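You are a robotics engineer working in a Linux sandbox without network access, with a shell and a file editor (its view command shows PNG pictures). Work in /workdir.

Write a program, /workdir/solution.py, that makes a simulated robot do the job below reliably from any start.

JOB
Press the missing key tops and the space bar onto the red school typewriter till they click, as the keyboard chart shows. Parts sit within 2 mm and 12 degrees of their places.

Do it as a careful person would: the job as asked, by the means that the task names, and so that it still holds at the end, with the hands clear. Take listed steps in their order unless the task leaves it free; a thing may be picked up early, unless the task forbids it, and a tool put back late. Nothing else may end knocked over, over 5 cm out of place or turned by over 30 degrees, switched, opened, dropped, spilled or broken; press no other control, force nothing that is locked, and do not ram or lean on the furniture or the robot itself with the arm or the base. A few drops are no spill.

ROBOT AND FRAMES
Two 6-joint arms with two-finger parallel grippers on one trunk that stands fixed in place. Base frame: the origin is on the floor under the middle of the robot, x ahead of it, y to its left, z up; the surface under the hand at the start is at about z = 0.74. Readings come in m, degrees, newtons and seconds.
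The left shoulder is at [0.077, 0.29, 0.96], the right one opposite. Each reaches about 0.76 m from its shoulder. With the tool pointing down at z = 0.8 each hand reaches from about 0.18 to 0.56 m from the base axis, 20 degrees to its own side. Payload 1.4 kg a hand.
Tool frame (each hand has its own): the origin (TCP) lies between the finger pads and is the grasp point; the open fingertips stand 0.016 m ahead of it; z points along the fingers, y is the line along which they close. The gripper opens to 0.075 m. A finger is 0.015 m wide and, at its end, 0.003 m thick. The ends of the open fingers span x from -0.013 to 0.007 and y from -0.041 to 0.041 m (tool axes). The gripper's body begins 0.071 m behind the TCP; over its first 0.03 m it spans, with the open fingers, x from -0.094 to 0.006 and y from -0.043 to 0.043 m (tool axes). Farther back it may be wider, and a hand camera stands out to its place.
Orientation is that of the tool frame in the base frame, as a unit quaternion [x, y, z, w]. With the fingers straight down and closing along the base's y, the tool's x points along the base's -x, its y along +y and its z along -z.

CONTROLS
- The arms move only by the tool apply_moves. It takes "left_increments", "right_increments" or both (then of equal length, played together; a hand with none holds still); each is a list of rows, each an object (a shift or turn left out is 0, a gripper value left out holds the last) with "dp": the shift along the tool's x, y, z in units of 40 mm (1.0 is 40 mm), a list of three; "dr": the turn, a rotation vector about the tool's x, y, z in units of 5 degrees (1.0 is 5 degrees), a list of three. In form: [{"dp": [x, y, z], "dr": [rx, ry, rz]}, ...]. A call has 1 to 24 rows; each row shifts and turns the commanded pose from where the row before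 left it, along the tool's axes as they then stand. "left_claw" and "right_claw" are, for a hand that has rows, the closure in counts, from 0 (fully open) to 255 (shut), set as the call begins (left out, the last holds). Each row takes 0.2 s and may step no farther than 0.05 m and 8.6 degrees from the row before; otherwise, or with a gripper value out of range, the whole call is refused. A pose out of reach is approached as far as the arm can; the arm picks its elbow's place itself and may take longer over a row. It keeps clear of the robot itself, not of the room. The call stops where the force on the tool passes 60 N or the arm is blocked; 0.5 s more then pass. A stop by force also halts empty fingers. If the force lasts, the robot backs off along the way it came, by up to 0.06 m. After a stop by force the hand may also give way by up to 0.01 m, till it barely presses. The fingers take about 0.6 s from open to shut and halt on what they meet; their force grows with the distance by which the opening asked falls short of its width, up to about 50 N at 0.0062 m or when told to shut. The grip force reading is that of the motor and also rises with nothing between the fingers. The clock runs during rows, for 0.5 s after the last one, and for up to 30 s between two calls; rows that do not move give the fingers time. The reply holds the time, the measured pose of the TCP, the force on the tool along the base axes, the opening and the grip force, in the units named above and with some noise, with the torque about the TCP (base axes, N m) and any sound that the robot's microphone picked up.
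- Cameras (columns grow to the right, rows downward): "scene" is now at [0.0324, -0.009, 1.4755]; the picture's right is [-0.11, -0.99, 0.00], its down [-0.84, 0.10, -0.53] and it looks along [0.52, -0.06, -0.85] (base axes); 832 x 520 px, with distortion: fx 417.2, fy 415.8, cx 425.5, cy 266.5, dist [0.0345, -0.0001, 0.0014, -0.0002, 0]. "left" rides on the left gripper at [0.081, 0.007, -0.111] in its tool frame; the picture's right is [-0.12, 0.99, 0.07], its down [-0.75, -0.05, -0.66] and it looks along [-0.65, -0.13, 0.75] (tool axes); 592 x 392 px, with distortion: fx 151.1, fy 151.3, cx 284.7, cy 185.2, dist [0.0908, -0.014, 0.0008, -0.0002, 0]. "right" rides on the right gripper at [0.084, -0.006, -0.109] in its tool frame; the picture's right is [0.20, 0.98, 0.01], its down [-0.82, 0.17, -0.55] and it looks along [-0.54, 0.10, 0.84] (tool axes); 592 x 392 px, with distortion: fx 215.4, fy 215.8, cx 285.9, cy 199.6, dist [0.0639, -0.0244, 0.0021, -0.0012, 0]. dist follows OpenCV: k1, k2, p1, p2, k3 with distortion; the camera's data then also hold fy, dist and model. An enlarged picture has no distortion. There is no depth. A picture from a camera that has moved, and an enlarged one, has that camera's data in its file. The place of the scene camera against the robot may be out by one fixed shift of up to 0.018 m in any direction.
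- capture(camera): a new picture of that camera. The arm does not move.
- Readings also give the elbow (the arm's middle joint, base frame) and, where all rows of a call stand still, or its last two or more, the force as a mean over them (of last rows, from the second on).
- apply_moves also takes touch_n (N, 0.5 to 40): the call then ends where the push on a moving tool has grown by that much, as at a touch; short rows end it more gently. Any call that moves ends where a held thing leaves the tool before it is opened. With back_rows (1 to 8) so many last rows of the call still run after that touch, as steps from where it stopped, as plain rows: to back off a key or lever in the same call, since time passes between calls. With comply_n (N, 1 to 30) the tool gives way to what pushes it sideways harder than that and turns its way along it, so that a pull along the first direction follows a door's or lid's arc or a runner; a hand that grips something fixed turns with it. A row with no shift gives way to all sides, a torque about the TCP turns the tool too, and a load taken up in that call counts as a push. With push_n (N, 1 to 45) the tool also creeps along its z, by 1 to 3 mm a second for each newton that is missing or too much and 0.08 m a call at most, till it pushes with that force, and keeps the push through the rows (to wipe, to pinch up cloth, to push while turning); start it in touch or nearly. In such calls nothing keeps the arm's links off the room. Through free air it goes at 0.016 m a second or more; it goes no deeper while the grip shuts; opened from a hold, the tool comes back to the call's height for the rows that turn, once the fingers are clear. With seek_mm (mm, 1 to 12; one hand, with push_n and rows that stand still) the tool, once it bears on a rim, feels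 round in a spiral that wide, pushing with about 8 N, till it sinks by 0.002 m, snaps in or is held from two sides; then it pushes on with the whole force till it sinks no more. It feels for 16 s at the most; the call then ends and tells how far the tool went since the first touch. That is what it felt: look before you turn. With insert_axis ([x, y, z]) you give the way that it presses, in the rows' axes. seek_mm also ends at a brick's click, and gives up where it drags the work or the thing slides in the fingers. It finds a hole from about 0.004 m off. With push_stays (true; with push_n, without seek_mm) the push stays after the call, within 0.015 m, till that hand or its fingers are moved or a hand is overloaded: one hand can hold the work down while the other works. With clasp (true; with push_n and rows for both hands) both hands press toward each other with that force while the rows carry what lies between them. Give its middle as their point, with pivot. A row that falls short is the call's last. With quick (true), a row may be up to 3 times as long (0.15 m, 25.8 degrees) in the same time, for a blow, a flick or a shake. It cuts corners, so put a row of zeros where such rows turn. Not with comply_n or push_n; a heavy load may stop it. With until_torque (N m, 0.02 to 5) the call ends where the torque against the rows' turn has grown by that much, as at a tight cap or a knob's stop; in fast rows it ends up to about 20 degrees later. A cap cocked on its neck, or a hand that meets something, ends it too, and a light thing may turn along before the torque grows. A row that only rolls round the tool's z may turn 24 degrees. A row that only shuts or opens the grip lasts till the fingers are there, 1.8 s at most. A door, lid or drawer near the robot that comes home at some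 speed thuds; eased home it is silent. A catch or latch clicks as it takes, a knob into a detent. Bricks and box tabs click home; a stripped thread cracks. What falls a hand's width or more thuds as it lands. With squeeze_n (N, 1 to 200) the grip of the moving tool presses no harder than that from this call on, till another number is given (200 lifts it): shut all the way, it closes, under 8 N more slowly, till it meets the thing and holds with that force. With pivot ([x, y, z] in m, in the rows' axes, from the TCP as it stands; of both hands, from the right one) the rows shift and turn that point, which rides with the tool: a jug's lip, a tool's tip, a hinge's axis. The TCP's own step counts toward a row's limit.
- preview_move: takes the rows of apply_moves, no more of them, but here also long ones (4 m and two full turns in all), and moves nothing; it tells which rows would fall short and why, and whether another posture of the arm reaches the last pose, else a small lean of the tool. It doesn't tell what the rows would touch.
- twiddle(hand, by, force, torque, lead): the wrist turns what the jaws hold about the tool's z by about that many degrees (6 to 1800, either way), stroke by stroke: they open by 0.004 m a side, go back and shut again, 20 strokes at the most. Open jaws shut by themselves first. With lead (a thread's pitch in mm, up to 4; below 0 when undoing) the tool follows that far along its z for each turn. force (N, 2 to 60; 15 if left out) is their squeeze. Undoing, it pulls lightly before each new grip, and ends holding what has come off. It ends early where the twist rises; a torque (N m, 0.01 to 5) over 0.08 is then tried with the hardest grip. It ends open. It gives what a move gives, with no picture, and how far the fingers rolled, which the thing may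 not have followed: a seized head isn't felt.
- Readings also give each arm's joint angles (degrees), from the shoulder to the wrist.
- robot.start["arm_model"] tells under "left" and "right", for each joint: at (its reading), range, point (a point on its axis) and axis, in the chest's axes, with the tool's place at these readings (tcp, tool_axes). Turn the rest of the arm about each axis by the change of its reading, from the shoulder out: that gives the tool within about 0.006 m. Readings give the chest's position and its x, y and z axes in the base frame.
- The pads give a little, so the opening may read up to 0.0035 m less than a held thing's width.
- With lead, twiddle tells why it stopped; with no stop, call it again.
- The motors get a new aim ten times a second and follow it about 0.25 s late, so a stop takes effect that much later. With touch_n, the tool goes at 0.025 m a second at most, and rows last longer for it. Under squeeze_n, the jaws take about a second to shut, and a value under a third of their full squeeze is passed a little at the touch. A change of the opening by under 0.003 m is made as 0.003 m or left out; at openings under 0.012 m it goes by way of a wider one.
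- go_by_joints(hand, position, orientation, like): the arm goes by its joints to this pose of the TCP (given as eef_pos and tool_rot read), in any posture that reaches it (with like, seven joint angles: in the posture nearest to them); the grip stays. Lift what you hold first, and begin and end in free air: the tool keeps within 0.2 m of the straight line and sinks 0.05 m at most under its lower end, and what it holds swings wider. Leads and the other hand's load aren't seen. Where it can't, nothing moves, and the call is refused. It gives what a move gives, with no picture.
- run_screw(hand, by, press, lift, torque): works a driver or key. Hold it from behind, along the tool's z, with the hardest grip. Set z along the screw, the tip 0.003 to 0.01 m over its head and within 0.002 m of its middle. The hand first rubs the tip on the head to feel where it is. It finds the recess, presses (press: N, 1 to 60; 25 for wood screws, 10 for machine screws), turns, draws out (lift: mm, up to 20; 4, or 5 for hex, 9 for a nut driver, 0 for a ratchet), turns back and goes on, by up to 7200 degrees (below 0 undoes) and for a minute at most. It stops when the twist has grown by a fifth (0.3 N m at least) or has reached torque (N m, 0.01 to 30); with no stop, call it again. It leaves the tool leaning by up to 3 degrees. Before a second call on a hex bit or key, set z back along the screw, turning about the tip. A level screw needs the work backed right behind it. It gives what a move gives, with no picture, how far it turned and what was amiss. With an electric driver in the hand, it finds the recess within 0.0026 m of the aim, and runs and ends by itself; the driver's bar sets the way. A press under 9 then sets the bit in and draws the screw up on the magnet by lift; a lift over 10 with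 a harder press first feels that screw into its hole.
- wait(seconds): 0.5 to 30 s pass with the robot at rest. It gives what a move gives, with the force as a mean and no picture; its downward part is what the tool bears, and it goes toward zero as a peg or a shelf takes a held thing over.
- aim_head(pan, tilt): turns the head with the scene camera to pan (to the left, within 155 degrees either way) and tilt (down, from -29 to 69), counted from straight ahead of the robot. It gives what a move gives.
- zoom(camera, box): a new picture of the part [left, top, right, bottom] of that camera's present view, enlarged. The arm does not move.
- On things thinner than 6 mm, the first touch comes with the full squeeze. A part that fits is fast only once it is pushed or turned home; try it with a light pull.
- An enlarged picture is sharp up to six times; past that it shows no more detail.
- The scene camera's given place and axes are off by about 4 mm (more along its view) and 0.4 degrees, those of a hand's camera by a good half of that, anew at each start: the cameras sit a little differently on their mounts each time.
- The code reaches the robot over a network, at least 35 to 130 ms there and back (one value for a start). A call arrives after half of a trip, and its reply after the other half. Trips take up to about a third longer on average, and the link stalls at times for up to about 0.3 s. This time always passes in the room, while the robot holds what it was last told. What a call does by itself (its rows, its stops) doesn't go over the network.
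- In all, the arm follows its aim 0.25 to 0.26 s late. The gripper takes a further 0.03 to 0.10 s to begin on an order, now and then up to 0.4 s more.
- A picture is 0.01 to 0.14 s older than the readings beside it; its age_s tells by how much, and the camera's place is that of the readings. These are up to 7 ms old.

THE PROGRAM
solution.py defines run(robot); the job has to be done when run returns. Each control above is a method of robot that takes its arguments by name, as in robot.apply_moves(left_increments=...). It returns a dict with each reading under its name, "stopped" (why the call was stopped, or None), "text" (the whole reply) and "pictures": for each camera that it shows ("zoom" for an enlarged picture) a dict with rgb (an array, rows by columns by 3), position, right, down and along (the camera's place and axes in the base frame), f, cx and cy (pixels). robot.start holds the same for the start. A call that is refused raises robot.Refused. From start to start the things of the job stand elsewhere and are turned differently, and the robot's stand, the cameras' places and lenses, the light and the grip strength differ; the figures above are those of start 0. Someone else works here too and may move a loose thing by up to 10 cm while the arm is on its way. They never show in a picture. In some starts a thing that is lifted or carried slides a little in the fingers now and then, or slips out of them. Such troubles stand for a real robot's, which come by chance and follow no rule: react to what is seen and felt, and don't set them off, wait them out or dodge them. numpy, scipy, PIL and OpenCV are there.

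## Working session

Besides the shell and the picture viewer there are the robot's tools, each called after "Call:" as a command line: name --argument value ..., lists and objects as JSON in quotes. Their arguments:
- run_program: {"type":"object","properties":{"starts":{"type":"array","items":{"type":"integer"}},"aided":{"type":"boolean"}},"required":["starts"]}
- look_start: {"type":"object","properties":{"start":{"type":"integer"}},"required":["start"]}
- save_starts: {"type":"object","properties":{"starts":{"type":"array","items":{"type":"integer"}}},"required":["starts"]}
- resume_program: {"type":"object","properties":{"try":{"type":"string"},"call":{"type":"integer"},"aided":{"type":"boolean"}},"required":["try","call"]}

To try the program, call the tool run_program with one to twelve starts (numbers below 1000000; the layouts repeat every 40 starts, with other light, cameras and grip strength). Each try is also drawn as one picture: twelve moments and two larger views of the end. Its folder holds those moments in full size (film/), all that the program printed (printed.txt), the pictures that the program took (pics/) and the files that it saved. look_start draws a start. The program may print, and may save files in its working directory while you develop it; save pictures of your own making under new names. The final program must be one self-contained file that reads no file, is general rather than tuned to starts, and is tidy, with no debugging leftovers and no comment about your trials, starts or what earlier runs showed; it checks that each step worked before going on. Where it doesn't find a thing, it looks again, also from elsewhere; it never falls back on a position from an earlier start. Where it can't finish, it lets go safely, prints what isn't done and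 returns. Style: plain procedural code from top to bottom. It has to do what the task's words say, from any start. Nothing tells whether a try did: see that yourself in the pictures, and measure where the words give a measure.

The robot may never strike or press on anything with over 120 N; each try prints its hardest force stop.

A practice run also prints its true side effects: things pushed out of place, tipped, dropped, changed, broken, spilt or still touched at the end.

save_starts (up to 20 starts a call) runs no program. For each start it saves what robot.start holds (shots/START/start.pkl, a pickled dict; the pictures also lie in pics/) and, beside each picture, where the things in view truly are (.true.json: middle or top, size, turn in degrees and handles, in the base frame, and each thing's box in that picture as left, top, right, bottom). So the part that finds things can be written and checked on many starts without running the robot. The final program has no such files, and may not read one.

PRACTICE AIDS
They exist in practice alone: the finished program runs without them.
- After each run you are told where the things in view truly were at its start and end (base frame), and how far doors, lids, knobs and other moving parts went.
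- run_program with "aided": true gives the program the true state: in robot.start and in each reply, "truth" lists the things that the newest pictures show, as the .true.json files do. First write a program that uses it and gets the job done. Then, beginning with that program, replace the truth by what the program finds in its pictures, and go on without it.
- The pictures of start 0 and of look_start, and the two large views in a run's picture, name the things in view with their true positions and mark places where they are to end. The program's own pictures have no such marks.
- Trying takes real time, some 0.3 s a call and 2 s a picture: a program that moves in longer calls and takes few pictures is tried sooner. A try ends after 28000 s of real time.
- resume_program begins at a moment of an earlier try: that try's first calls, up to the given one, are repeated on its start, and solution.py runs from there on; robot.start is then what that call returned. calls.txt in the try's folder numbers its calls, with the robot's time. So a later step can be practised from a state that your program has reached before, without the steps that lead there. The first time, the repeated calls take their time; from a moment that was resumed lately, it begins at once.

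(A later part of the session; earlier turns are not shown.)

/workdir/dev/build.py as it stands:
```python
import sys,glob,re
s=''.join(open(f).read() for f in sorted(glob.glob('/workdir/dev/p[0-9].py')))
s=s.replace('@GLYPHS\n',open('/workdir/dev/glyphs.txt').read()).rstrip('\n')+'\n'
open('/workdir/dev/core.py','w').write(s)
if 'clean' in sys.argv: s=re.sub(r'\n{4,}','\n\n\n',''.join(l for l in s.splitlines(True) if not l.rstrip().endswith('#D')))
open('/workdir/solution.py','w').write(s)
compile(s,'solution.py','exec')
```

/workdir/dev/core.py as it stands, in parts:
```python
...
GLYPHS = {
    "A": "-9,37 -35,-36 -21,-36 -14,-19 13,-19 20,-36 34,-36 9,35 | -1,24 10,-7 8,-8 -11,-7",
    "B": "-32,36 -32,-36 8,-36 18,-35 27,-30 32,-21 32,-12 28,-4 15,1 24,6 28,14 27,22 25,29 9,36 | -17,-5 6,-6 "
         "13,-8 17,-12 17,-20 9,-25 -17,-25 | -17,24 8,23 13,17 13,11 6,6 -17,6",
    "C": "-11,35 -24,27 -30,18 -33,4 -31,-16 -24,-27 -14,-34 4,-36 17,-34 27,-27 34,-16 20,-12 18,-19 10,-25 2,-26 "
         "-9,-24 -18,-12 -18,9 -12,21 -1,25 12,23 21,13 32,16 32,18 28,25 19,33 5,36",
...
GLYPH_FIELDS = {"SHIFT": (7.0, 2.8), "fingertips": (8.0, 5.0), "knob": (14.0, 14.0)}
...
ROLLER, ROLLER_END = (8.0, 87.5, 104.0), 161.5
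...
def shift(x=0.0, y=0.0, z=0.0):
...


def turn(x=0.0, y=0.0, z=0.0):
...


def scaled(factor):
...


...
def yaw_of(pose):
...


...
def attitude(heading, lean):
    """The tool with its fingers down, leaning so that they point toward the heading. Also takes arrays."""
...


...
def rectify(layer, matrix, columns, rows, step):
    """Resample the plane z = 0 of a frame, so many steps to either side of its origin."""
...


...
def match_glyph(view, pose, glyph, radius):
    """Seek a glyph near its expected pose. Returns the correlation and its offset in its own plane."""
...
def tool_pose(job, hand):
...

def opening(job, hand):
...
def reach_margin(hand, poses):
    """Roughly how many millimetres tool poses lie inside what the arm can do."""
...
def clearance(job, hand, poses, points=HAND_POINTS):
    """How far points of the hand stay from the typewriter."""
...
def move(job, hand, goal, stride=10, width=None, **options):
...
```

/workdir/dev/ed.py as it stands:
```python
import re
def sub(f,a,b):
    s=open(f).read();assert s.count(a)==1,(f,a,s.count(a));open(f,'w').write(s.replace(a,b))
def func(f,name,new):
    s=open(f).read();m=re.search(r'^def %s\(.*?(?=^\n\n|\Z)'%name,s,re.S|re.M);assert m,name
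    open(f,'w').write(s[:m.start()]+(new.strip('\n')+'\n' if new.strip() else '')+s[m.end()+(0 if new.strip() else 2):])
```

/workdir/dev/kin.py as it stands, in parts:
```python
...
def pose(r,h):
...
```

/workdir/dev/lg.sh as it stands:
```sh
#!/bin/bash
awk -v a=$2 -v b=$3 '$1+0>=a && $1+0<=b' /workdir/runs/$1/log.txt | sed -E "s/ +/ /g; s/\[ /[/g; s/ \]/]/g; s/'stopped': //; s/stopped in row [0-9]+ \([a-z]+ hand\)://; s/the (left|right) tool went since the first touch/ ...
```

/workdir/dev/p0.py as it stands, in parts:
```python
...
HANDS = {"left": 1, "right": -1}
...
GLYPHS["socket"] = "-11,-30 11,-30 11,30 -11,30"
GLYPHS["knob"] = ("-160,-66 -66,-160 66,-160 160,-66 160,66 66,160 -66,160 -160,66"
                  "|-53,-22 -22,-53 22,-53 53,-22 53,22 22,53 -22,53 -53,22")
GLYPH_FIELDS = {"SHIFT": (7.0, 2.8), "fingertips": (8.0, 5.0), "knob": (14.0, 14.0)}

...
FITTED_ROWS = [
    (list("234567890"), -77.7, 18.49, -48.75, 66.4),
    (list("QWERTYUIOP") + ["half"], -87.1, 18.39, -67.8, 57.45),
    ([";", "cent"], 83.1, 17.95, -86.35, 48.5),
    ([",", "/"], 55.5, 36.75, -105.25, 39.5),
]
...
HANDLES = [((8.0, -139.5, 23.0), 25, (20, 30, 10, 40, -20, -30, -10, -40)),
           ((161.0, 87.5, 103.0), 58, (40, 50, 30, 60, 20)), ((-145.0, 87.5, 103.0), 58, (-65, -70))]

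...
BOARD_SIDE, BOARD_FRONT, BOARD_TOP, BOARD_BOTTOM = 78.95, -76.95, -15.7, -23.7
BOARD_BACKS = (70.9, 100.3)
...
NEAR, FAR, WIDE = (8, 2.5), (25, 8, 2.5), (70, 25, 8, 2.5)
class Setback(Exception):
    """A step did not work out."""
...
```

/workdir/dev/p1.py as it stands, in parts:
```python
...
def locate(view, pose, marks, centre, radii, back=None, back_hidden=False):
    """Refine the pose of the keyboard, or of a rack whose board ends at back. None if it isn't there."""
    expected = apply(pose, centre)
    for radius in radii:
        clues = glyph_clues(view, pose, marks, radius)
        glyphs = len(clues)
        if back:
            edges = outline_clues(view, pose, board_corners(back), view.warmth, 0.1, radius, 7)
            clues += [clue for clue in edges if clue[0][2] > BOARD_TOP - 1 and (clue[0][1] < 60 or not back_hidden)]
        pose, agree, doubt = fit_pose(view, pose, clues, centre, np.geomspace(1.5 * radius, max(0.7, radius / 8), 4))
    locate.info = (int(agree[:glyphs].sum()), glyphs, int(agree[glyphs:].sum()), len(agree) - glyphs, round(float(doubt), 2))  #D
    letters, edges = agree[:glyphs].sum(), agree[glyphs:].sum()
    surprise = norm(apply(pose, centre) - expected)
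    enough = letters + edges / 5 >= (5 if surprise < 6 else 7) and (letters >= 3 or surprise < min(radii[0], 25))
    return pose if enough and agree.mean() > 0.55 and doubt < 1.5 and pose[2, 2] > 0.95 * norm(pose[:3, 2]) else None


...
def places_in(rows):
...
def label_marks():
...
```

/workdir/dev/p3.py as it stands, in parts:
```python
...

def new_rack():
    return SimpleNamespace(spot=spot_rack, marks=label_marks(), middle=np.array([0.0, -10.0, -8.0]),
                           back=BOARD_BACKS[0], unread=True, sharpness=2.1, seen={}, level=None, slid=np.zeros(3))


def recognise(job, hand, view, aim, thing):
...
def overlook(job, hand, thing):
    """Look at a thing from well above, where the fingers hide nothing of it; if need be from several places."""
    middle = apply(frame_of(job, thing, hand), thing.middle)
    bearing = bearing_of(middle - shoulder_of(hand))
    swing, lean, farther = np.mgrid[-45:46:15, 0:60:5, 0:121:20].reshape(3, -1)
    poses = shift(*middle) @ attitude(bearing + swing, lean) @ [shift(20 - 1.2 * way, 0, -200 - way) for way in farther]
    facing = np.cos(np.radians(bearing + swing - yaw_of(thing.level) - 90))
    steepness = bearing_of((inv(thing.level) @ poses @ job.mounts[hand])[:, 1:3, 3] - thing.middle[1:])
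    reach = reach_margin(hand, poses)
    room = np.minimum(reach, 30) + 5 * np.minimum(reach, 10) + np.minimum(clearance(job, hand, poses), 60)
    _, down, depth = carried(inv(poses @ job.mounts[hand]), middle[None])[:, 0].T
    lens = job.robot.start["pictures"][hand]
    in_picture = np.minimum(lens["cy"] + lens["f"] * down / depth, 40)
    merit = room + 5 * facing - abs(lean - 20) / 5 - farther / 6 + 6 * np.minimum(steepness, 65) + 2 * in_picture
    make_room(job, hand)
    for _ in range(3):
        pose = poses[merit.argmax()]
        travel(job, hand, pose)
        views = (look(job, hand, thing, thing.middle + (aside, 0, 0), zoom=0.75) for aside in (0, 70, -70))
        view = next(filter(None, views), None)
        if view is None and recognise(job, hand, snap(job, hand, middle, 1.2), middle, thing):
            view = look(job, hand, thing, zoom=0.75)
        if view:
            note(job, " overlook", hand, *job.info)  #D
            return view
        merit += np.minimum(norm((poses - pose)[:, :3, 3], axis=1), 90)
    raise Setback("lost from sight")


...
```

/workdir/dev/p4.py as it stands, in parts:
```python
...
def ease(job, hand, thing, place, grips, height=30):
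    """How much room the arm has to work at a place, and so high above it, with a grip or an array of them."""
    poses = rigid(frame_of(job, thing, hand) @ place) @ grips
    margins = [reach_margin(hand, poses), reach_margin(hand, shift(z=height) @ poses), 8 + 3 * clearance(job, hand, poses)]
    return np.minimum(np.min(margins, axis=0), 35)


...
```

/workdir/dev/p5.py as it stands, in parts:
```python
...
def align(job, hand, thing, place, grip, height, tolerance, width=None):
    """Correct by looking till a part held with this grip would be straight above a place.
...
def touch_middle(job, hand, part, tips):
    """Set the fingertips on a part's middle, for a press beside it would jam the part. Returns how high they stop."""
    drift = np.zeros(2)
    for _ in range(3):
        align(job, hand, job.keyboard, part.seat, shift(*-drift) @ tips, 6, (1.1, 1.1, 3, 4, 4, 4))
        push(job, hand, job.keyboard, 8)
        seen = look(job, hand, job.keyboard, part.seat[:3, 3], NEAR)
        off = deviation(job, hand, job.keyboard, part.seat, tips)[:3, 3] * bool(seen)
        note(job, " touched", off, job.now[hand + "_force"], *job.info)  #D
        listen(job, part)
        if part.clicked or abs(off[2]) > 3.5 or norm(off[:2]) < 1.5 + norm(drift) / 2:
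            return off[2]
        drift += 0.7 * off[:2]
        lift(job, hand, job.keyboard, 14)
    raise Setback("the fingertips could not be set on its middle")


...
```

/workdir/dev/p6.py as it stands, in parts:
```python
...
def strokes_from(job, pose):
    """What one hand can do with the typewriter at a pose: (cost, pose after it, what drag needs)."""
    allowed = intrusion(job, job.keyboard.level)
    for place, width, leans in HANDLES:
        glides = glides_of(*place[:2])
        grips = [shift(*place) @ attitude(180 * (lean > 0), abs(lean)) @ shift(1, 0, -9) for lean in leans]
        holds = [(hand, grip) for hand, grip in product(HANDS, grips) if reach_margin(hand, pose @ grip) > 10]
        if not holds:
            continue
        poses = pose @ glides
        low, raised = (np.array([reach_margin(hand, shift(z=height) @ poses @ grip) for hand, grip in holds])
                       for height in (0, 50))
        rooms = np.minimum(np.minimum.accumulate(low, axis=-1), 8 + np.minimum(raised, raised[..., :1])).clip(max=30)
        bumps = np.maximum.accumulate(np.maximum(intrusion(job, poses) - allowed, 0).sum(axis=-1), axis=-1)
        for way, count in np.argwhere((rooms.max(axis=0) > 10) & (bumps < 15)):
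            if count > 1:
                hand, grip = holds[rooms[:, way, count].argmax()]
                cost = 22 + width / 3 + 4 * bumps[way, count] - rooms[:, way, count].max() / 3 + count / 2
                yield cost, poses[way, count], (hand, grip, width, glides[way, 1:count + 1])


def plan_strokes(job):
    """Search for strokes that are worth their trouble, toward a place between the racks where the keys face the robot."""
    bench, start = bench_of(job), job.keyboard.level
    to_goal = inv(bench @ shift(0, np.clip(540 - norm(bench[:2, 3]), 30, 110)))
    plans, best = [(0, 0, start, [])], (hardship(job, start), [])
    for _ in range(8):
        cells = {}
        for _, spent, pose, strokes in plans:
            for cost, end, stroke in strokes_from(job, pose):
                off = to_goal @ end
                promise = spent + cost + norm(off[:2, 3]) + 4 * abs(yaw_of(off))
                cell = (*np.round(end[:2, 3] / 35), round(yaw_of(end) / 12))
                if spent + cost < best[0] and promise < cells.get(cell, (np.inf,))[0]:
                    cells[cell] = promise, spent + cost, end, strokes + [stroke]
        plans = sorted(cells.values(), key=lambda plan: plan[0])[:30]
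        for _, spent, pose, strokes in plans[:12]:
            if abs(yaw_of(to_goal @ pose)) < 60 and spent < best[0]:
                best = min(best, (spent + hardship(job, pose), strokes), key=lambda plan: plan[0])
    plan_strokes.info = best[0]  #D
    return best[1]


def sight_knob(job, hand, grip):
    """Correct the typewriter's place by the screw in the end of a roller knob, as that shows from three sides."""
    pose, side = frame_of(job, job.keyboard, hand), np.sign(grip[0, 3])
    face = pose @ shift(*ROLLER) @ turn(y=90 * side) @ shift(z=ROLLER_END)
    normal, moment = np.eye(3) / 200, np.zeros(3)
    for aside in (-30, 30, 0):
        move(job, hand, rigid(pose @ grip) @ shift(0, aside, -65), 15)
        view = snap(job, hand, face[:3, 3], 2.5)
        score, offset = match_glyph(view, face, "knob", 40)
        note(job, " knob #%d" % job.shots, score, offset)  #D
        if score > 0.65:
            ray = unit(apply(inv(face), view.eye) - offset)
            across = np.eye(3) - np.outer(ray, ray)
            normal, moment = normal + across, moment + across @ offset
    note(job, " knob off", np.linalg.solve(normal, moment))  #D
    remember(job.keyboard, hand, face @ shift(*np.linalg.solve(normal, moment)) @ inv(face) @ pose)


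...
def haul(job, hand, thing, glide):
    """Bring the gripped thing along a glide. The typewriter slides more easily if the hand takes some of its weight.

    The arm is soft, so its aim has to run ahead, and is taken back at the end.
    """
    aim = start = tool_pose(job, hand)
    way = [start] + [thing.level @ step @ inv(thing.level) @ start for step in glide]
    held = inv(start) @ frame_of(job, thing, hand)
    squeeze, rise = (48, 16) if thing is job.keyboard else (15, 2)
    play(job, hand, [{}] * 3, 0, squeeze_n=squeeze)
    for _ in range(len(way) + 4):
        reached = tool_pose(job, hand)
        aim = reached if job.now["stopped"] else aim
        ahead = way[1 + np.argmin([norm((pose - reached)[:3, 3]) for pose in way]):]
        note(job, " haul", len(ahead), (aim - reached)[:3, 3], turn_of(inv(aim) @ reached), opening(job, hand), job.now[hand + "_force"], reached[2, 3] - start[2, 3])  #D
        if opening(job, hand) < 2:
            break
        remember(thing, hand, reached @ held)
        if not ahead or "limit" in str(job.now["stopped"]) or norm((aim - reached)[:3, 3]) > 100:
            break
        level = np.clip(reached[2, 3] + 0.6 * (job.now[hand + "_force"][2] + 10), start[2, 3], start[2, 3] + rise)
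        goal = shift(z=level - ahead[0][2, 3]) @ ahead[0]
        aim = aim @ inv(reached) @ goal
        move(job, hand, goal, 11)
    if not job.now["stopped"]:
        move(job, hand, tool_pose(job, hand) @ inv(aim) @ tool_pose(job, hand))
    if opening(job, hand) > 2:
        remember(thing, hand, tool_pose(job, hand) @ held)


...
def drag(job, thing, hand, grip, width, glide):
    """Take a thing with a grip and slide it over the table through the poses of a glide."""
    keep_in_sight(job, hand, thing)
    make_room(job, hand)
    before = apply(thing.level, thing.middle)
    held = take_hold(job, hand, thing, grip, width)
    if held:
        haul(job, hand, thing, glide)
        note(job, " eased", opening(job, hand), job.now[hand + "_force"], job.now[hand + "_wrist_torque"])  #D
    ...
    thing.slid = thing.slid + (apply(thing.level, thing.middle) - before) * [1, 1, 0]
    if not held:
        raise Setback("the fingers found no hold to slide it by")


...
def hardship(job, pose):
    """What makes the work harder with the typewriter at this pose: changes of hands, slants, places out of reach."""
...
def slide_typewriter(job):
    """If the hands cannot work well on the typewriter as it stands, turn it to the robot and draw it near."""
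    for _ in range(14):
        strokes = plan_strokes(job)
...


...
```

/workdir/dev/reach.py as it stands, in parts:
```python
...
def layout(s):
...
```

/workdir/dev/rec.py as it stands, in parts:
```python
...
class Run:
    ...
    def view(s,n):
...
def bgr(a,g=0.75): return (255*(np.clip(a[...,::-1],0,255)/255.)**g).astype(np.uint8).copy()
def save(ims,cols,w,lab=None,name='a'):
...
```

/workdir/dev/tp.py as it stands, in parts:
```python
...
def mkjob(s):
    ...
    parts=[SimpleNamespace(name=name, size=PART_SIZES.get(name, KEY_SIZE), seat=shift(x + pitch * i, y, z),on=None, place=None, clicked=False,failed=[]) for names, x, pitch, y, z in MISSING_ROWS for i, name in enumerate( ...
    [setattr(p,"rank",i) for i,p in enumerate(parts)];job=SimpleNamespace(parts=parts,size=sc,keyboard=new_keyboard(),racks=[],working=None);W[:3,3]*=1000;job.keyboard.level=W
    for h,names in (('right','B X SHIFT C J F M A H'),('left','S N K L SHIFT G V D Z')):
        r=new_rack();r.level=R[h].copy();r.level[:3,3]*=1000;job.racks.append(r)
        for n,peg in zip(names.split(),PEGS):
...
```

View /workdir/tmp/a.png

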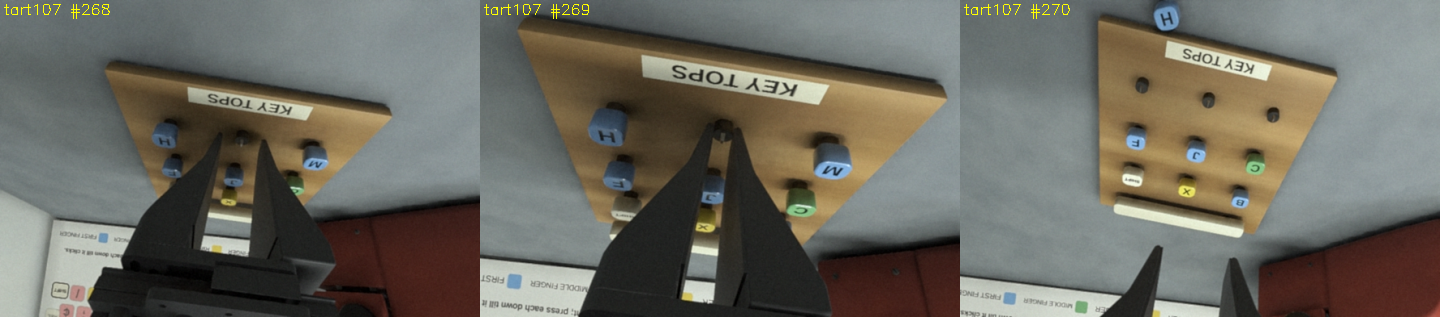

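```bash
cd /workdir && dev/lg.sh 036_start59 445 472 170 | grep -v LOST; echo; dev/lg.sh 036_start99 95 122 140 | grep -v "LOST\|knob #"; echo; dev/lg.sh 036_start99 428 445 140 | grep -v "LOST\|knob #"; python3 dev/sh.py 4 370 036_start59 271 278 279 036_start99 92 97 98 133 134
```

```text
 453.0 overlook left #268 (24, 24, 0, 0, 0.29) [10.5, 0.6, 13.6]
 456.0 ! {'left hand out of reach, ': "row 10 (row 10: the arm would meet the robot's body; short by 0.01 m and 3.0 degrees)"}
 456.8 ! {'left hand out of reach, ': "row 1 (row 1: the arm would meet the robot's body; short by 0.01 m and 1.0 degrees)"}
 456.8 knob #269 0.76 [-5.99 1.11 0.]
 457.7 ! {'left hand out of reach, ': "row 1 (row 1: the arm would meet the robot's body; short by 0.012 m and 1.0 degrees)"}
 457.7 knob #270 0.77 [-5.98 1.12 0.]
 458.7 ! {'left hand out of reach, ': "row 1 (row 1: the arm would meet the robot's body; short by 0.008 m and 1.0 degrees)"}
 458.7 knob #271 0.77 [-6. 1.12 0.]
 458.7 knob off [-5.92 1.12 0.6]
 459.9 ! {'left hand out of reach, ': "row 1 (row 1: the arm would meet the robot's body; short by 0.004 m and 0.0 degrees)"}
 460.9 ! {'left hand out of reach, ': "row 1 (row 1: the arm would meet the robot's body; short by 0.005 m and 0.0 degrees)"}
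 462.0 ! {'left hand out of reach, ': "row 1 (row 1: the arm would meet the robot's body; short by 0.005 m and 0.0 degrees)"}
 463.1 ! {'left hand out of reach, ': "row 1 (row 1: the arm would meet the robot's body; short by 0.005 m and 0.0 degrees)"}
 464.2 ! {'left hand out of reach, ': "row 1 (row 1: the arm would meet the robot's body; short by 0.005 m and 0.0 degrees)"}
 465.2 ! {'left hand out of reach, ': "row 1 (row 1: the arm would meet the robot's body; short by 0.004 m and 0.0 degrees)"}
 465.2 at handle [-153.58 87.5 105.9] 65.0 [-12.66 -2.56 -79.88] [0.7, 0.4, 0.2] #277 (0, 0, 0, 0, inf) None
 470.8 hold #279 0.0 [0.2, 0.2, 0.6]

 97.2 overlook right #89 (23, 23, 0, 0, 0.34) [4.2, 3.8, -8.5]
 103.5 knob off [-8.88 -8.18 -7.84]
 109.9 blocked at -8 [-18.2, -18.7, 12.7]
 109.9 at handle [-153.58 87.5 105.9] 65.0 [1.48 0.33 -17.08] [-18.2, -18.7, 12.7] #96 (0, 0, 0, 0, inf) None
 113.7 hold #98 33.3 [-1.0, -5.2, 1.6]
 115.0 haul 7 [0.1 -0.2 0.1] [0.05 -0.08 -0.04] 33.0 [-2.3, -7.7, 2.6] -0.1
 115.9 haul 7 [-12.04 -7.03 5.49] [1.5 -0.17 -4.04] 33.0 [12.5, 17.3, -13.7] 2.1
 117.5 ! {' the held thing left the tool; '}
 117.5 haul 6 [0. 0. 0.] [0. 0. -0.] 0.0 [2.2, 0.0, -1.1] 9.1
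 117.5 eased 0.0 [2.2, 0.0, -1.1] [0.02, -0.01, 0.02]

 430.8 at handle [1.45 -139.5 29.25] 40.0 [0.15 0.31 0.17] [-0.2, -0.2, -1.0] #201 (0, 0, 0, 0, inf) None
 434.0 hold #203 9.9 [-2.2, -0.8, -0.6]
 435.2 haul 10 [-0.8 1.3 0.3] [-0.02 -0.12 -0.15] 9.6 [1.6, -0.3, 0.8] -0.3
 436.2 haul 9 [-7.41 -1.53 5.23] [0.41 -1.65 -1.87] 9.9 [14.3, 1.6, -11.7] 1.3
 437.4 haul 8 [-8.05 -0.33 4.95] [0.66 -2.28 -2.76] 9.6 [14.6, 3.0, -11.5] 1.4
 438.3 haul 7 [-8.5 -0.29 5.03] [0.53 -2.43 -3.75] 9.6 [11.3, 2.6, -11.0] 1.3
 439.3 haul 6 [-7.95 0.28 4.17] [0.08 -2.33 -4.48] 9.9 [12.0, 3.4, -12.3] 2.5
 440.3 haul 5 [-7.33 0.33 3.76] [-0.4 -2.37 -4.25] 10.2 [10.7, 1.9, -10.8] 2.4
 441.2 haul 4 [-6.96 -0.08 3.53] [-0.66 -2.2 -3.95] 10.2 [9.8, 1.2, -9.8] 3.0
 442.2 haul 3 [-6.71 -0.62 3.55] [-0.9 -1.75 -3.7] 10.2 [8.8, 0.5, -11.8] 3.9
 443.2 haul 2 [-5.68 -0.69 2.11] [-1.1 -1.73 -3.05] 10.2 [11.1, 1.8, -13.5] 4.9
 444.1 haul 1 [-6.47 -1.83 0.83] [-1.39 -2. -2.78] 10.2 [9.9, 0.3, -11.6] 4.7
```

View /workdir/tmp/a.png

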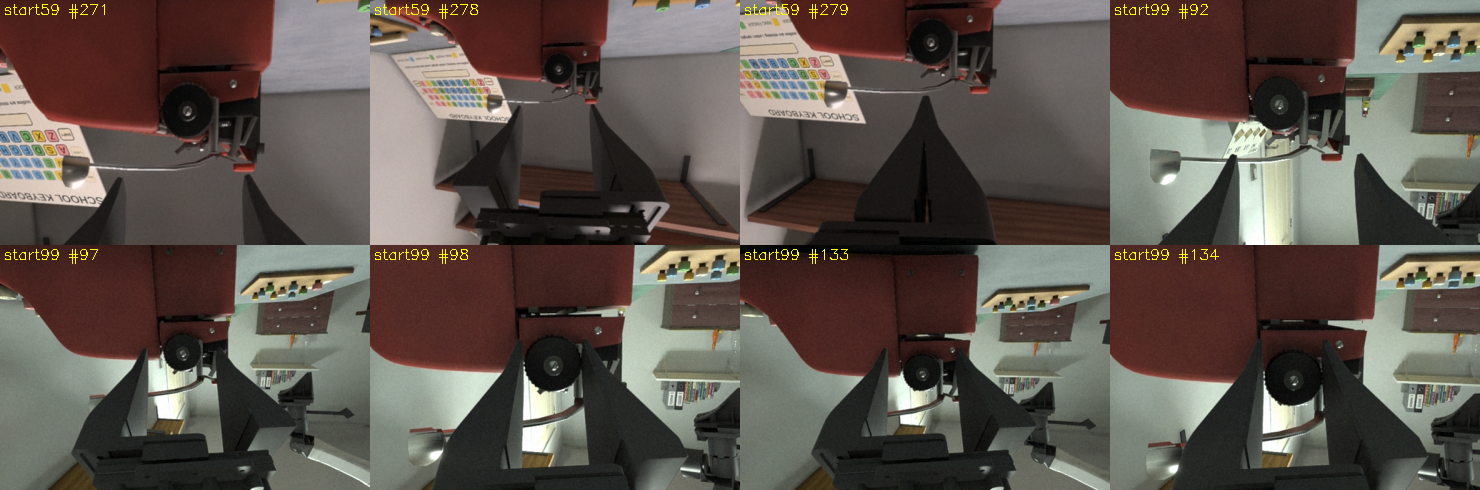

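```bash
cd /workdir && dev/lg.sh 036_start73 401 560 175 | grep -v "LOST" | awk 'NR<=16 || /SETBACK|PART|PRESS|opening|blocked|heard|released/' | head -40; echo; dev/lg.sh 036_start33 280 296 150;  echo; grep -n "PRESS G" runs/036_start59/log.txt | head -3; grep -A8 "PRESS G" runs/036_start59/log.txt | head -9 | cut -c1-170
```

```text
 401.1 overlook left #167 (24, 24, 0, 0, 0.09) [-0.8, 4.8, -2.0]
 401.1 slid [422.92 -76.54 745.4] -127.31 #167 (24, 24, 0, 0, 0.09) [-0.8, 4.8, -2.0] ([0.425, -0.064, 0.809], -129.0)
 401.1 STROKES [422.92 -76.54 745.4] -127.31 [] 62.81 54.97
 401.1 PART space bar right 35.0 90.0 15.0 [8. -124.6] 55.08
 412.8 approach 35 #168 (11, 15, 34, 34, 0.21) [25.8, 7.6, -8.4]
 413.9 approach 35 #169 (12, 14, 31, 31, 0.19) [3.6, 0.0, -0.4]
 415.9 align 9 [-2.7 2.41 0.17] [-0.31 -0.16 -0.12] #170 (10, 12, 25, 25, 0.22) [2.4, -2.3, -0.8] m1 a0
 417.4 align 9 [0.32 -0.35 0.] [0.17 -0.16 -0.24] #171 (10, 12, 24, 24, 0.23) [0.3, 0.3, 0.8] m1 a1
 418.9 align 0 [-0. 0.8 0.38] [0.19 -0.16 0.16] #172 (9, 11, 21, 21, 0.23) [0.3, -0.9, -0.1] m1 a0
 421.7 gripped 14.3 14.67 7.0 [1.61 0.12 11.37] [-0.04 0.1 0.08] #173 (9, 11, 22, 22, 0.23) [-0.2, -0.0, -0.0]
 430.8 spot #178 spot_keyboard 0.76
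 430.8 found #179 (14, 14, 0, 0, 0.21) [420.35 -28.79 747.59] -131.2
 430.8 overlook right #180 (14, 14, 0, 0, 0.21) [-0.0, 0.0, -0.0]
 434.4 approach 45 #181 (14, 14, 0, 0, 0.22) [22.6, 1.9, 1.9]
 436.5 align 16 [-28.45 -1.74 6.82] [0.24 5.35 0.41] #182 (15, 15, 0, 0, 0.19) [6.2, 0.9, 0.8] m1 a0
 436.5 blocked [2.0, 1.7, 9.8]
 436.5 SETBACK the hand could not be brought to its place
 445.3 blocked [1.9, 5.3, 10.6]
 445.3 SETBACK the hand could not be brought to its place
 467.3 SETBACK the hand could not be brought to its place
 486.1 released [0.2, -0.9, 2.1] 17.5
 487.9 PART space bar right 35.0 90.0 0.0 [8. -124.6] 57.83
 495.8 opening 0.0
 497.4 SETBACK the fingers did not close on it
 499.6 PART space bar right 35.0 90.0 30.0 [8. -124.6] 58.12
 511.2 opening 0.0
 512.8 SETBACK the fingers did not close on it
 515.0 PART space bar right 35.0 90.0 15.0 [8. -124.6] 58.49
 524.7 opening 0.0
 526.3 SETBACK the fingers did not close on it
 528.5 PART space bar right 35.0 90.0 0.0 [8. -124.6] 58.83
 538.3 opening 0.0
 539.9 SETBACK the fingers did not close on it
 542.1 PART space bar right 35.0 90.0 30.0 [8. -124.6] 59.18
 553.8 opening 0.0
 555.4 SETBACK the fingers did not close on it
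 557.5 PART space bar right 17.76 -90.0 0.0 [8. -124.6] 59.56

 280.6 overlook right #132 (22, 22, 0, 0, 0.15) [-37.5, -25.2, 10.5]
 280.6 PART space bar right 35.0 90.0 15.0 [8. -124.6] 43.39
 284.9 approach 35 #133 (15, 15, 35, 35, 0.16) [2.6, 9.7, -9.3]
 286.9 align 9 [-0.9 4.23 2.17] [0.08 0.15 0.38] #134 (11, 11, 26, 26, 0.18) [1.0, -3.9, -1.5] m1 a0
 288.3 align 9 [-0.3 2.53 1.61] [0.24 0.54 -0.52] #135 (12, 12, 25, 25, 0.17) [-1.3, -0.7, -0.1] m1 a1
 289.8 align 0 [0.03 8.76 6.09] [1.91 0.71 -0.78] #136 (11, 11, 23, 23, 0.18) [-0.7, -1.6, -1.5] m1 a0
 289.8 blocked [0.7, -4.1, 15.2]
 289.8 SETBACK the hand could not be brought to its place
 292.0 PART space bar right 32.95 90.0 30.0 [8. -124.6] 43.71
 293.3 approach 35 #137 (12, 12, 22, 22, 0.15) [5.5, 2.4, 1.4]
 295.1 align 9 [-2.98 0.97 0.29] [-0.56 0.45 0.16] #138 (11, 11, 18, 25, 0.14) [1.4, -1.9, -0.5] m1 a0

966:1574.6 PRESS G right 35.0 0.0 24.0 [ -7.52 -86.35] 144.91
1574.6 PRESS G right 35.0 0.0 24.0 [ -7.52 -86.35] 144.91
1576.0  approach 22 #715 (28, 31, 0, 0, 0.05) [-1.8, -0.9, 0.9]
1576.0  inspect #715 0.74 [-0.34  1.7   0.  ] 1.51
1577.8  align 6 [-1.69  0.18 -0.14] [-0.18  0.45  0.15] #716 (27, 28, 0, 0, 0.04) [1.9, -1.0, -0.5] m1 a0
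1579.4  align 6 [-0.05 -0.89  0.28] [-0.15 -0.02  0.06] #717 (27, 28, 0, 0, 0.04) [-0.1, 0.3, 0.1] m1 a1
1581.7  touched [-0.41 -2.75 -0.11] [-1.3, -1.0, 9.4] #718 (26, 26, 0, 0, 0.05) [-0.6, 0.9, -1.3]
1584.3  align 6 [-0.09  0.78  0.19] [ 0.02 -0.18  0.3 ] #719 (27, 28, 0, 0, 0.04) [0.6, -0.6, 1.1] m1 a0
1586.7  touched [0.16 2.76 3.53] [-2.1, -1.9, 9.7] #720 (27, 28, 0, 0, 0.04) [-0.7, 0.6, -0.8]
1588.3 SETBACK it does not sit on its stem
```

```bash
cd /workdir && python3 dev/sh.py 4 370 036_start73 174 181 182 190 195 200 205 206; dev/lg.sh 036_start73 445 487 120 | grep -v "LOST" | cut -c1-90 | head -30
```

```text
 445.3 align 16 [-11.2 -1.92 2.38] [-0.4 2.1 0.15] #186 (18, 18, 0, 0, 0.1) [1.0, -0.2, -0
 445.3 blocked [1.9, 5.3, 10.6]
 445.3 SETBACK the hand could not be brought to its place
 451.9 approach 45 #187 (9, 16, 55, 55, 0.16) [-1.1, 6.9, 2.8]
 454.0 align 16 [-33.5 -15.27 5.36] [-0.48 0.63 7.76] #188 (8, 13, 51, 51, 0.11) [34.3, 7.
 456.3 align 16 [-37.65 -19.88 -0.07] [-0.02 0.3 11.58] #189 (10, 14, 50, 50, 0.11) [41.4,
 458.7 align 16 [-20.98 -4.61 -0.8] [0.62 0.4 5.04] #190 (8, 12, 49, 50, 0.19) [21.5, 6.2,
 460.4 align 16 [-20.36 -3.92 -0.29] [-0.15 0.74 5.62] #191 (7, 10, 48, 50, 0.14) [20.5, 2
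 462.1 align 16 [-19.82 -3.26 0.28] [-0.09 0.15 5.79] #192 (6, 10, 51, 51, 0.18) [20.1, 1.
 463.9 align 16 [-19.42 -1.99 -0.26] [-0.01 0.03 5.76] #193 (7, 8, 49, 49, 0.15) [20.3, 0.
 465.6 align 16 [-19.15 -1.06 -0.64] [0.04 0.33 5.61] #194 (7, 10, 45, 47, 0.13) [20.0, 0.
 467.3 align 16 [-19.97 -0.26 -2.34] [-0.07 0.02 6.07] #195 (6, 9, 48, 48, 0.17) [20.2, -0
 467.3 SETBACK the hand could not be brought to its place
 470.5 approach 45 #196 (10, 16, 56, 56, 0.13) [-1.6, 3.8, 3.6]
 472.4 align 16 [-3.08 2.72 0.72] [0.18 0.18 -0.02] #197 (9, 13, 42, 42, 0.15) [1.6, -2.4,
 474.0 align 16 [-1.55 0.63 0.64] [-0.27 -0.22 0.13] #198 (9, 14, 44, 44, 0.18) [1.2, 0.3,
 475.5 align 8.5 [-0.81 0.26 2.96] [0.26 0.08 -0.05] #199 (9, 14, 40, 40, 0.15) [0.5, -0.6
 477.1 align 8.5 [-1.6 0.45 1.02] [0.23 0.25 0.03] #200 (7, 13, 37, 37, 0.2) [1.1, -0.2, 0
 478.6 align 8.5 [-1.21 -0.79 -0.96] [-0.3 0.31 -0.01] #201 (7, 13, 38, 38, 0.19) [0.4, 0.
 480.1 align 8.5 [2.91 0.68 -1.75] [-0.19 -0.27 -0.31] #202 (7, 12, 34, 35, 0.15) [-1.3, -
 481.6 align 8.5 [0.84 0.14 -0.76] [0.07 -0.59 0.22] #203 (9, 14, 39, 40, 0.18) [-0.1, -0.
 483.2 lower 0 [-0.47 1.16 3.51] [0.4 -0.12 -0.06] [-0.9, 0.3, 6.2] #204 (7, 12, 33, 34, 0
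 484.3 lower 0 [-0.09 1.47 2.01] [0.19 0.08 -0.31] [1.1, 0.0, 6.6] #205 (7, 12, 32, 32, 0.
 486.1 released [0.2, -0.9, 2.1] 17.5
```

View /workdir/tmp/a.png

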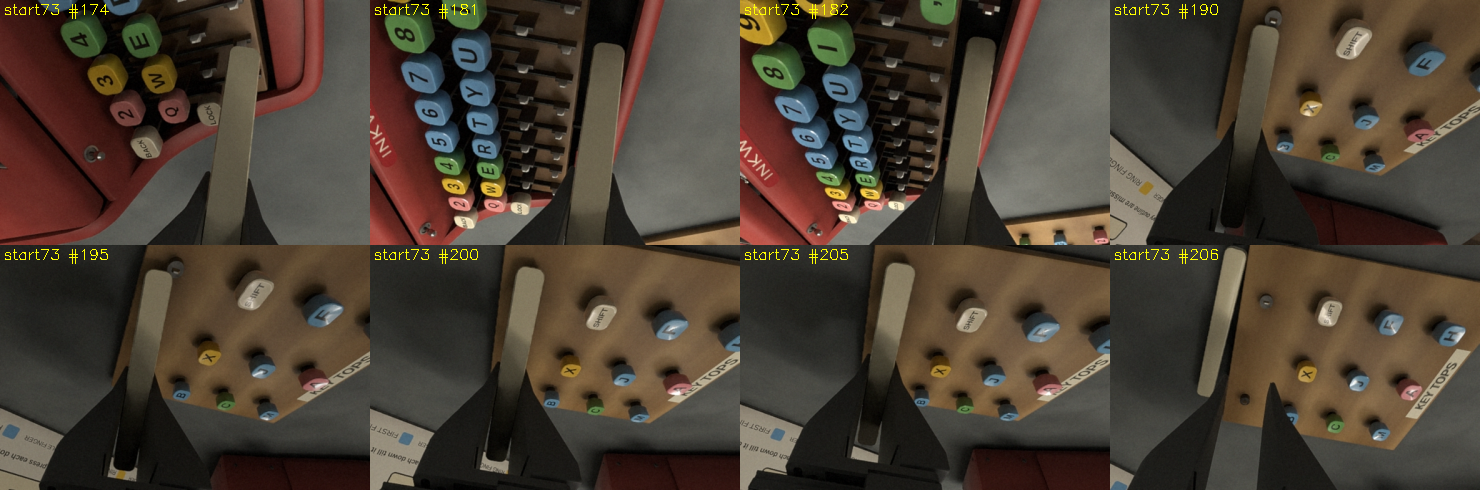

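```bash
cd /workdir/dev && cat > t31.py <<'EOF'
from rec import *
import re
def ring(r,n=12): return ' '.join('%d,%d'%(round(r*np.cos(a)),round(r*np.sin(a))) for a in np.arange(n)*2*np.pi/n+np.pi/n)
V={'old':(GLYPHS['knob'],(14.,14.)),'disc':(ring(172),(20.,20.)),'ring20':(ring(172)+'|'+ring(52),(20.,20.)),'s50':(ring(300)+'|'+ring(52),(11.,11.)),'s42':(ring(300)+'|'+ring(44),(10.,10.)),'s30':(ring(300)+'|'+ring(30),(11.,11.))}
for k,(g,f) in V.items(): GLYPHS[k]=g;GLYPH_FIELDS[k]=f
ims=[]
for run in ('107','19','33','43','59','73','99'):
    R=Run('036_start'+run);t=open('/workdir/runs/036_start%s/log.txt'%run).read();seen=set()
    for m in re.finditer(r'knob #(\d+) [^\n]*\n[^\n]*knob off.*?at handle \[ *(\S+) +(\S+) +(\S+?) *\] (\S+)',t,re.S):
        n,x,y,z,lean=int(m[1]),*map(float,m.group(2,3,4,5))
        if (x>0,lean>45) in seen: continue
        seen.add((x>0,lean>45))
        grip=shift(x,y,z)@attitude(180*(x>0),lean);pose=R.shot[n]['tool']@shift(z=65)@scaled(R.shot[n]['size'])@inv(grip)
        face=pose@shift(*ROLLER)@turn(y=90*np.sign(x))@shift(z=ROLLER_END);v=R.view(n)
        print(run,n,int(x),lean,*['%s %.2f %s'%(k,s,np.round(o[:2]).astype(int)) for k in V for s,o in [match_glyph(v,face,k,40)]])
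        ims.append(bgr(rectify(v.rgb,v.matrix@face@shift(*match_glyph(v,face,'old',40)[1]),75,50,.5)))
save(ims,5,240)
EOF
python3 t31.py
```

```text
107 80 169 60.0 old 0.55 [13 -9] disc 0.64 [ 14 -10] ring20 0.58 [ 14 -10] s50 0.67 [12 -9] s42 0.74 [12 -9] s30 0.78 [13 -9]
107 93 167 40.0 old 0.62 [  8 -11] disc 0.71 [  7 -11] ring20 0.67 [  7 -11] s50 0.77 [  7 -11] s42 0.77 [  7 -12] s30 0.81 [  9 -11]
19 90 -153 65.0 old 0.68 [-8 -8] disc 0.72 [-9 -9] ring20 0.68 [-8 -8] s50 0.70 [-7 -8] s42 0.69 [-7 -8] s30 0.76 [-8 -8]
33 79 166 30.0 old 0.52 [ 2 -3] disc 0.66 [-2 -3] ring20 0.62 [-1 -3] s50 0.73 [ 1 -3] s42 0.73 [ 1 -3] s30 0.78 [ 2 -3]
43 49 167 40.0 old 0.66 [8 7] disc 0.71 [7 8] ring20 0.67 [7 8] s50 0.83 [7 7] s42 0.82 [7 7] s30 0.83 [9 7]
59 201 -153 65.0 old 0.75 [-9 -6] disc 0.75 [-9 -7] ring20 0.72 [-9 -7] s50 0.81 [-8 -7] s42 0.77 [-7 -6] s30 0.77 [-8 -7]
73 83 167 40.0 old 0.65 [ 0 -1] disc 0.67 [-1  0] ring20 0.64 [-1  0] s50 0.74 [ 1 -1] s42 0.73 [ 1 -1] s30 0.79 [ 2 -1]
99 92 -153 65.0 old 0.74 [-9 -8] disc 0.73 [-10  -9] ring20 0.70 [-9 -9] s50 0.81 [-9 -9] s42 0.80 [-9 -9] s30 0.81 [-9 -9]
```

View /workdir/tmp/a.png

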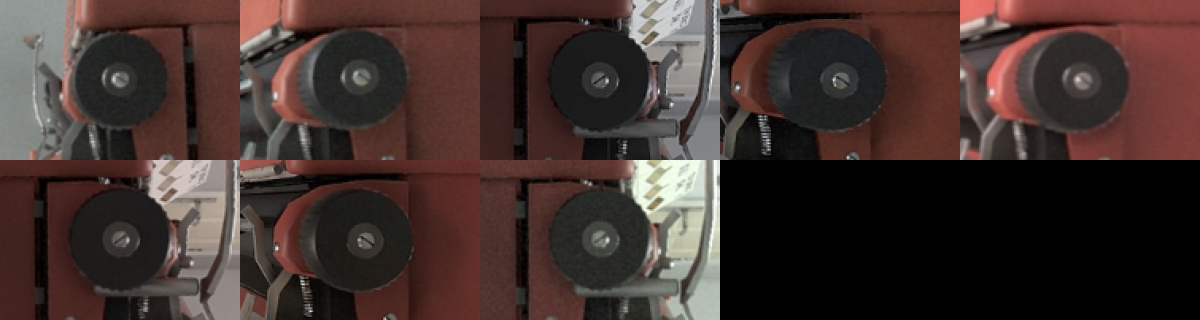

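```bash
cd /workdir/dev && python3 - <<'EOF'
from ed import *
sub('p0.py','''GLYPHS["knob"] = ("-160,-66 -66,-160 66,-160 160,-66 160,66 66,160 -66,160 -160,66"
                  "|-53,-22 -22,-53 22,-53 53,-22 53,22 22,53 -22,53 -53,22")''',
'''GLYPHS["knob"] = "-150,-150 150,-150 150,150 -150,150|-47,-20 -20,-47 20,-47 47,-20 47,20 20,47 -20,47 -47,20"''')
sub('p0.py','"knob": (14.0, 14.0)','"knob": (11.0, 11.0)')
sub('p0.py','((161.0, 87.5, 103.0), 58, (40, 50, 30, 60, 20)), ((-145.0, 87.5, 103.0), 58, (-65, -70))]','((161.0, 87.5, 102.0), 48, (40, 50, 30, 60, 20)), ((-145.0, 87.5, 102.0), 48, (-65, -70))]')
sub('p1.py','''            clues += [clue for clue in edges if clue[0][2] > BOARD_TOP - 1 and (clue[0][1] < 60 or not back_hidden)]''',
'''            clues += [clue for clue in edges
                      if (clue[0][2] > BOARD_TOP - 1 or radii is WIDE) and (clue[0][1] < 60 or not back_hidden)]''')
sub('p4.py','''    margins = [reach_margin(hand, poses), reach_margin(hand, shift(z=height) @ poses), 8 + 3 * clearance(job, hand, poses)]
''','''    gap = clearance(job, hand, poses)
    margins = [reach_margin(hand, poses), reach_margin(hand, shift(z=height) @ poses), 8 + 3 * gap]
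    if thing is not job.keyboard:
        margins.append(8 + gap)
''')
sub('p5.py','''        if part.clicked or abs(off[2]) > 3.5 or norm(off[:2]) < 1.5 + norm(drift) / 2:
            return off[2]
        drift += 0.7 * off[:2]
''','''        if part.clicked or norm(off[:2]) < 1.5 + attempt / 3:
            return off[2]
        drift += np.clip(0.6 * off[:2], -1, 1)
''')
sub('p5.py','''    for _ in range(3):
        align(job, hand, job.keyboard, part.seat, shift(*-drift)''','''    for attempt in range(4):
        align(job, hand, job.keyboard, part.seat, shift(*-drift)''')
sub('p6.py','''        holds = [(hand, grip) for hand, grip in product(HANDS, grips) if reach_margin(hand, pose @ grip) > 10]''',
'''        holds = [(hand, grip) for hand, grip in product(HANDS, grips)
                 if reach_margin(hand, pose @ grip @ [shift(), shift(z=-75)]).min() > 10
                 and not any(hand == tried[0] and np.allclose(grip, tried[1]) for tried in job.keyboard.failed)]''')
sub('p6.py','''        low, raised = (np.array([reach_margin(hand, shift(z=height) @ poses @ grip) for hand, grip in holds])
                       for height in (0, 50))
        rooms = np.minimum(np.minimum.accumulate(low, axis=-1), 8 + np.minimum(raised, raised[..., :1])).clip(max=30)''',
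'''        low, raised = (np.array([reach_margin(hand, poses @ grip @ shift(z=back)) for hand, grip in holds])
                       for back in (0, -60))
        rooms = np.minimum(np.minimum.accumulate(low, axis=-1), 8 + raised).clip(max=30)''')
sub('p6.py','''    plans, best = [(0, 0, start, [])], (hardship(job, start), [])''','''    weight = 1 + job.keyboard.slid.any()
    plans, best = [(0, 0, start, [])], (weight * hardship(job, start), [])''')
sub('p6.py','(spent + hardship(job, pose), strokes)','(spent + weight * hardship(job, pose), strokes)')
sub('p6.py','''    squeeze, rise = (48, 16) if thing is job.keyboard else (15, 2)
''','''    squeeze, rise = (48, 16) if thing is job.keyboard else (15, 0)
    thing.seen = {hand: thing.seen.get(hand, thing.level)}
''')
sub('p6.py','''        level = np.clip(reached[2, 3] + 0.6 * (job.now[hand + "_force"][2] + 10), start[2, 3], start[2, 3] + rise)''',
'''        force = job.now[hand + "_force"]
        level = np.clip(reached[2, 3] + 0.6 * (force[2] + norm(force[:2]) / 2), start[2, 3], start[2, 3] + rise)''')
sub('p6.py','''        move(job, hand, tool_pose(job, hand) @ inv(aim) @ tool_pose(job, hand))
    if opening(job, hand) > 2:
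''','''        move(job, hand, tool_pose(job, hand) @ inv(aim) @ tool_pose(job, hand))
    if opening(job, hand) > 2:
        move(job, hand, shift(z=start[2, 3] - 1 - tool_pose(job, hand)[2, 3]) @ tool_pose(job, hand), 3)
''')
sub('p6.py','''    if not held:
        raise Setback("the fingers found no hold to slide it by")''','''    thing.failed = [] if held else thing.failed + [(hand, grip)]
    if not held:
        raise Setback("the fingers found no hold to slide it by")''')
sub('p6.py','for _ in range(14):','for _ in range(24):')
sub('p6.py','if score > 0.65:','if score > 0.58:')
func('p3.py','new_keyboard','''
def new_thing(**traits):
    return SimpleNamespace(seen={}, level=None, slid=np.zeros(3), failed=[], **traits)


def new_keyboard():
    return new_thing(spot=spot_keyboard, marks=places_in(FITTED_ROWS), middle=np.array([5.0, -65.0, 57.0]),
                     back=None, unread=False, sharpness=3.0)
''')
func('p3.py','new_rack','''
def new_rack():
    return new_thing(spot=spot_rack, marks=label_marks(), middle=np.array([0.0, -10.0, -8.0]),
                     back=BOARD_BACKS[0], unread=True, sharpness=2.1)
''')
EOF
cd /workdir && python3 dev/build.py && cd dev && python3 - <<'EOF'
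from tp import *
P=shift(469,-96,745)@turn(z=-17)
for l in (65,70):
  g=shift(-145,87.5,102)@attitude(0,l)@shift(1,0,-9)
  print(reach_margin('left',P@g@[shift(),shift(z=-75)]))
job=mkjob(3);job.keyboard.level=shift(433,5,746)@turn(z=-93.6);job.keyboard.slid+=1
print(hardship(job,job.keyboard.level),[(s[0],len(s[3])) for s in plan_strokes(job)],plan_strokes.info)
EOF
timeout 550 python3 tp.py 0 1 2 4 5 6 7 9 11 12 13 14 18 22 25 26 31 32 34 35 36 38 39 3 | cut -c1-200
```

```text
[ 30.49 -63.78]
[ 17.15 -61.56]
20.889576045520325 [('right', 2)] 33.716576735959556
1 20 => 20  pull 0 0s
2 21 => 21  pull 0 0s
4 15 => 15 A pull 0 0s
7 8 => 8  pull 0 0s
9 21 => 21 L pull 0 0s
12 7 => 7  pull 0 0s
13 15 => 15  pull 0 0s
14 120 => 120 sp B C X F A pull 0 6s
18 27 | l3,-139 q-90 l20 n2/1>(548,-53,-4) i13 => 5  pull 0 1s
22 33 | l3,-139 q-90 l20 n3/1>(492,19,-5) i0 => 8  pull 0 2s
25 19 => 19  pull 0 0s
32 68 => 68 sp L K pull 45 4s
34 384 | l2,-139 q-90 l30 n2/5>(535,68,71) i0 => 117 Z pull 0 6s
35 6 => 6  pull 0 0s
39 20 => 20  pull 0 0s
3 905 | l12,-139 q90 l20 n8/3>(502,87,-62) i18 | r167,87 q90 l40 n8/2>(552,70,-28) i0 | l3,-139 q-90 l20 n8/1>(452,30,0) i0 => 3  pull 0 10s
```

```bash
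cd /workdir/dev && python3 - <<'EOF'
from ed import *
sub('p4.py','margins.append(8 + gap)','margins.append(22 + gap / 2)')
EOF
cd /workdir && python3 dev/build.py && cd dev && timeout 550 python3 tp.py 1 2 4 9 14 18 22 25 32 34 39 16 37 | cut -c1-200; python3 -c "
from reach import layout
from core import *
for s in (14,32,34,4,9,18,22):
    sc,W,R=layout(s);print(s,W[:2,3],round(yaw_of(W)),*[(r[:2,3].round(2).tolist(),round(yaw_of(r))) for r in R.values()])"
```

```text
1 15 => 15  pull 0 0s
2 18 => 18  pull 0 0s
4 15 => 15 A pull 0 0s
9 21 => 21 L pull 0 0s
14 120 => 120 sp B C X F A pull 0 6s
18 27 | l3,-139 q-90 l20 n2/1>(548,-53,-4) i13 => 5  pull 0 1s
22 33 | l3,-139 q-90 l20 n3/1>(492,19,-5) i0 => 4  pull 0 2s
25 19 => 19  pull 0 0s
32 68 => 68 sp L K pull 45 4s
34 83 => 83 Z SH pull 0 1s
39 14 => 14  pull 0 0s
16 5103 | l14,-139 q90 l40 n10/3>(598,42,-47) i0 | r169,87 q90 l60 n6/2>(641,66,-23) i0 | l3,-139 q-90 l20 n7/1>(555,26,2) i0 => 12  pull 0 11s
37 4717 | l14,-139 q90 l40 n6/2>(594,29,-69) i0 | l10,-139 q90 l10 n10/1>(550,-59,-27) i0 => 13  pull 0 5s
14 [0.46 0.04] -180 ([0.46, 0.35], -101) ([0.4, -0.2], -90)
32 [ 0.62 -0.04] -73 ([0.47, 0.22], -98) ([0.53, -0.33], -90)
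34 [0.51 0.06] -26 ([0.46, 0.34], -86) ([0.44, -0.24], -96)
4 [ 0.53 -0.08] -100 ([0.44, 0.18], -107) ([0.35, -0.39], -82)
9 [ 0.56 -0.09] -94 ([0.45, 0.19], -79) ([0.42, -0.38], -78)
18 [ 0.56 -0.07] -86 ([0.43, 0.19], -82) ([0.47, -0.36], -92)
22 [0.53 0.04] -106 ([0.39, 0.33], -77) ([0.41, -0.23], -90)
```

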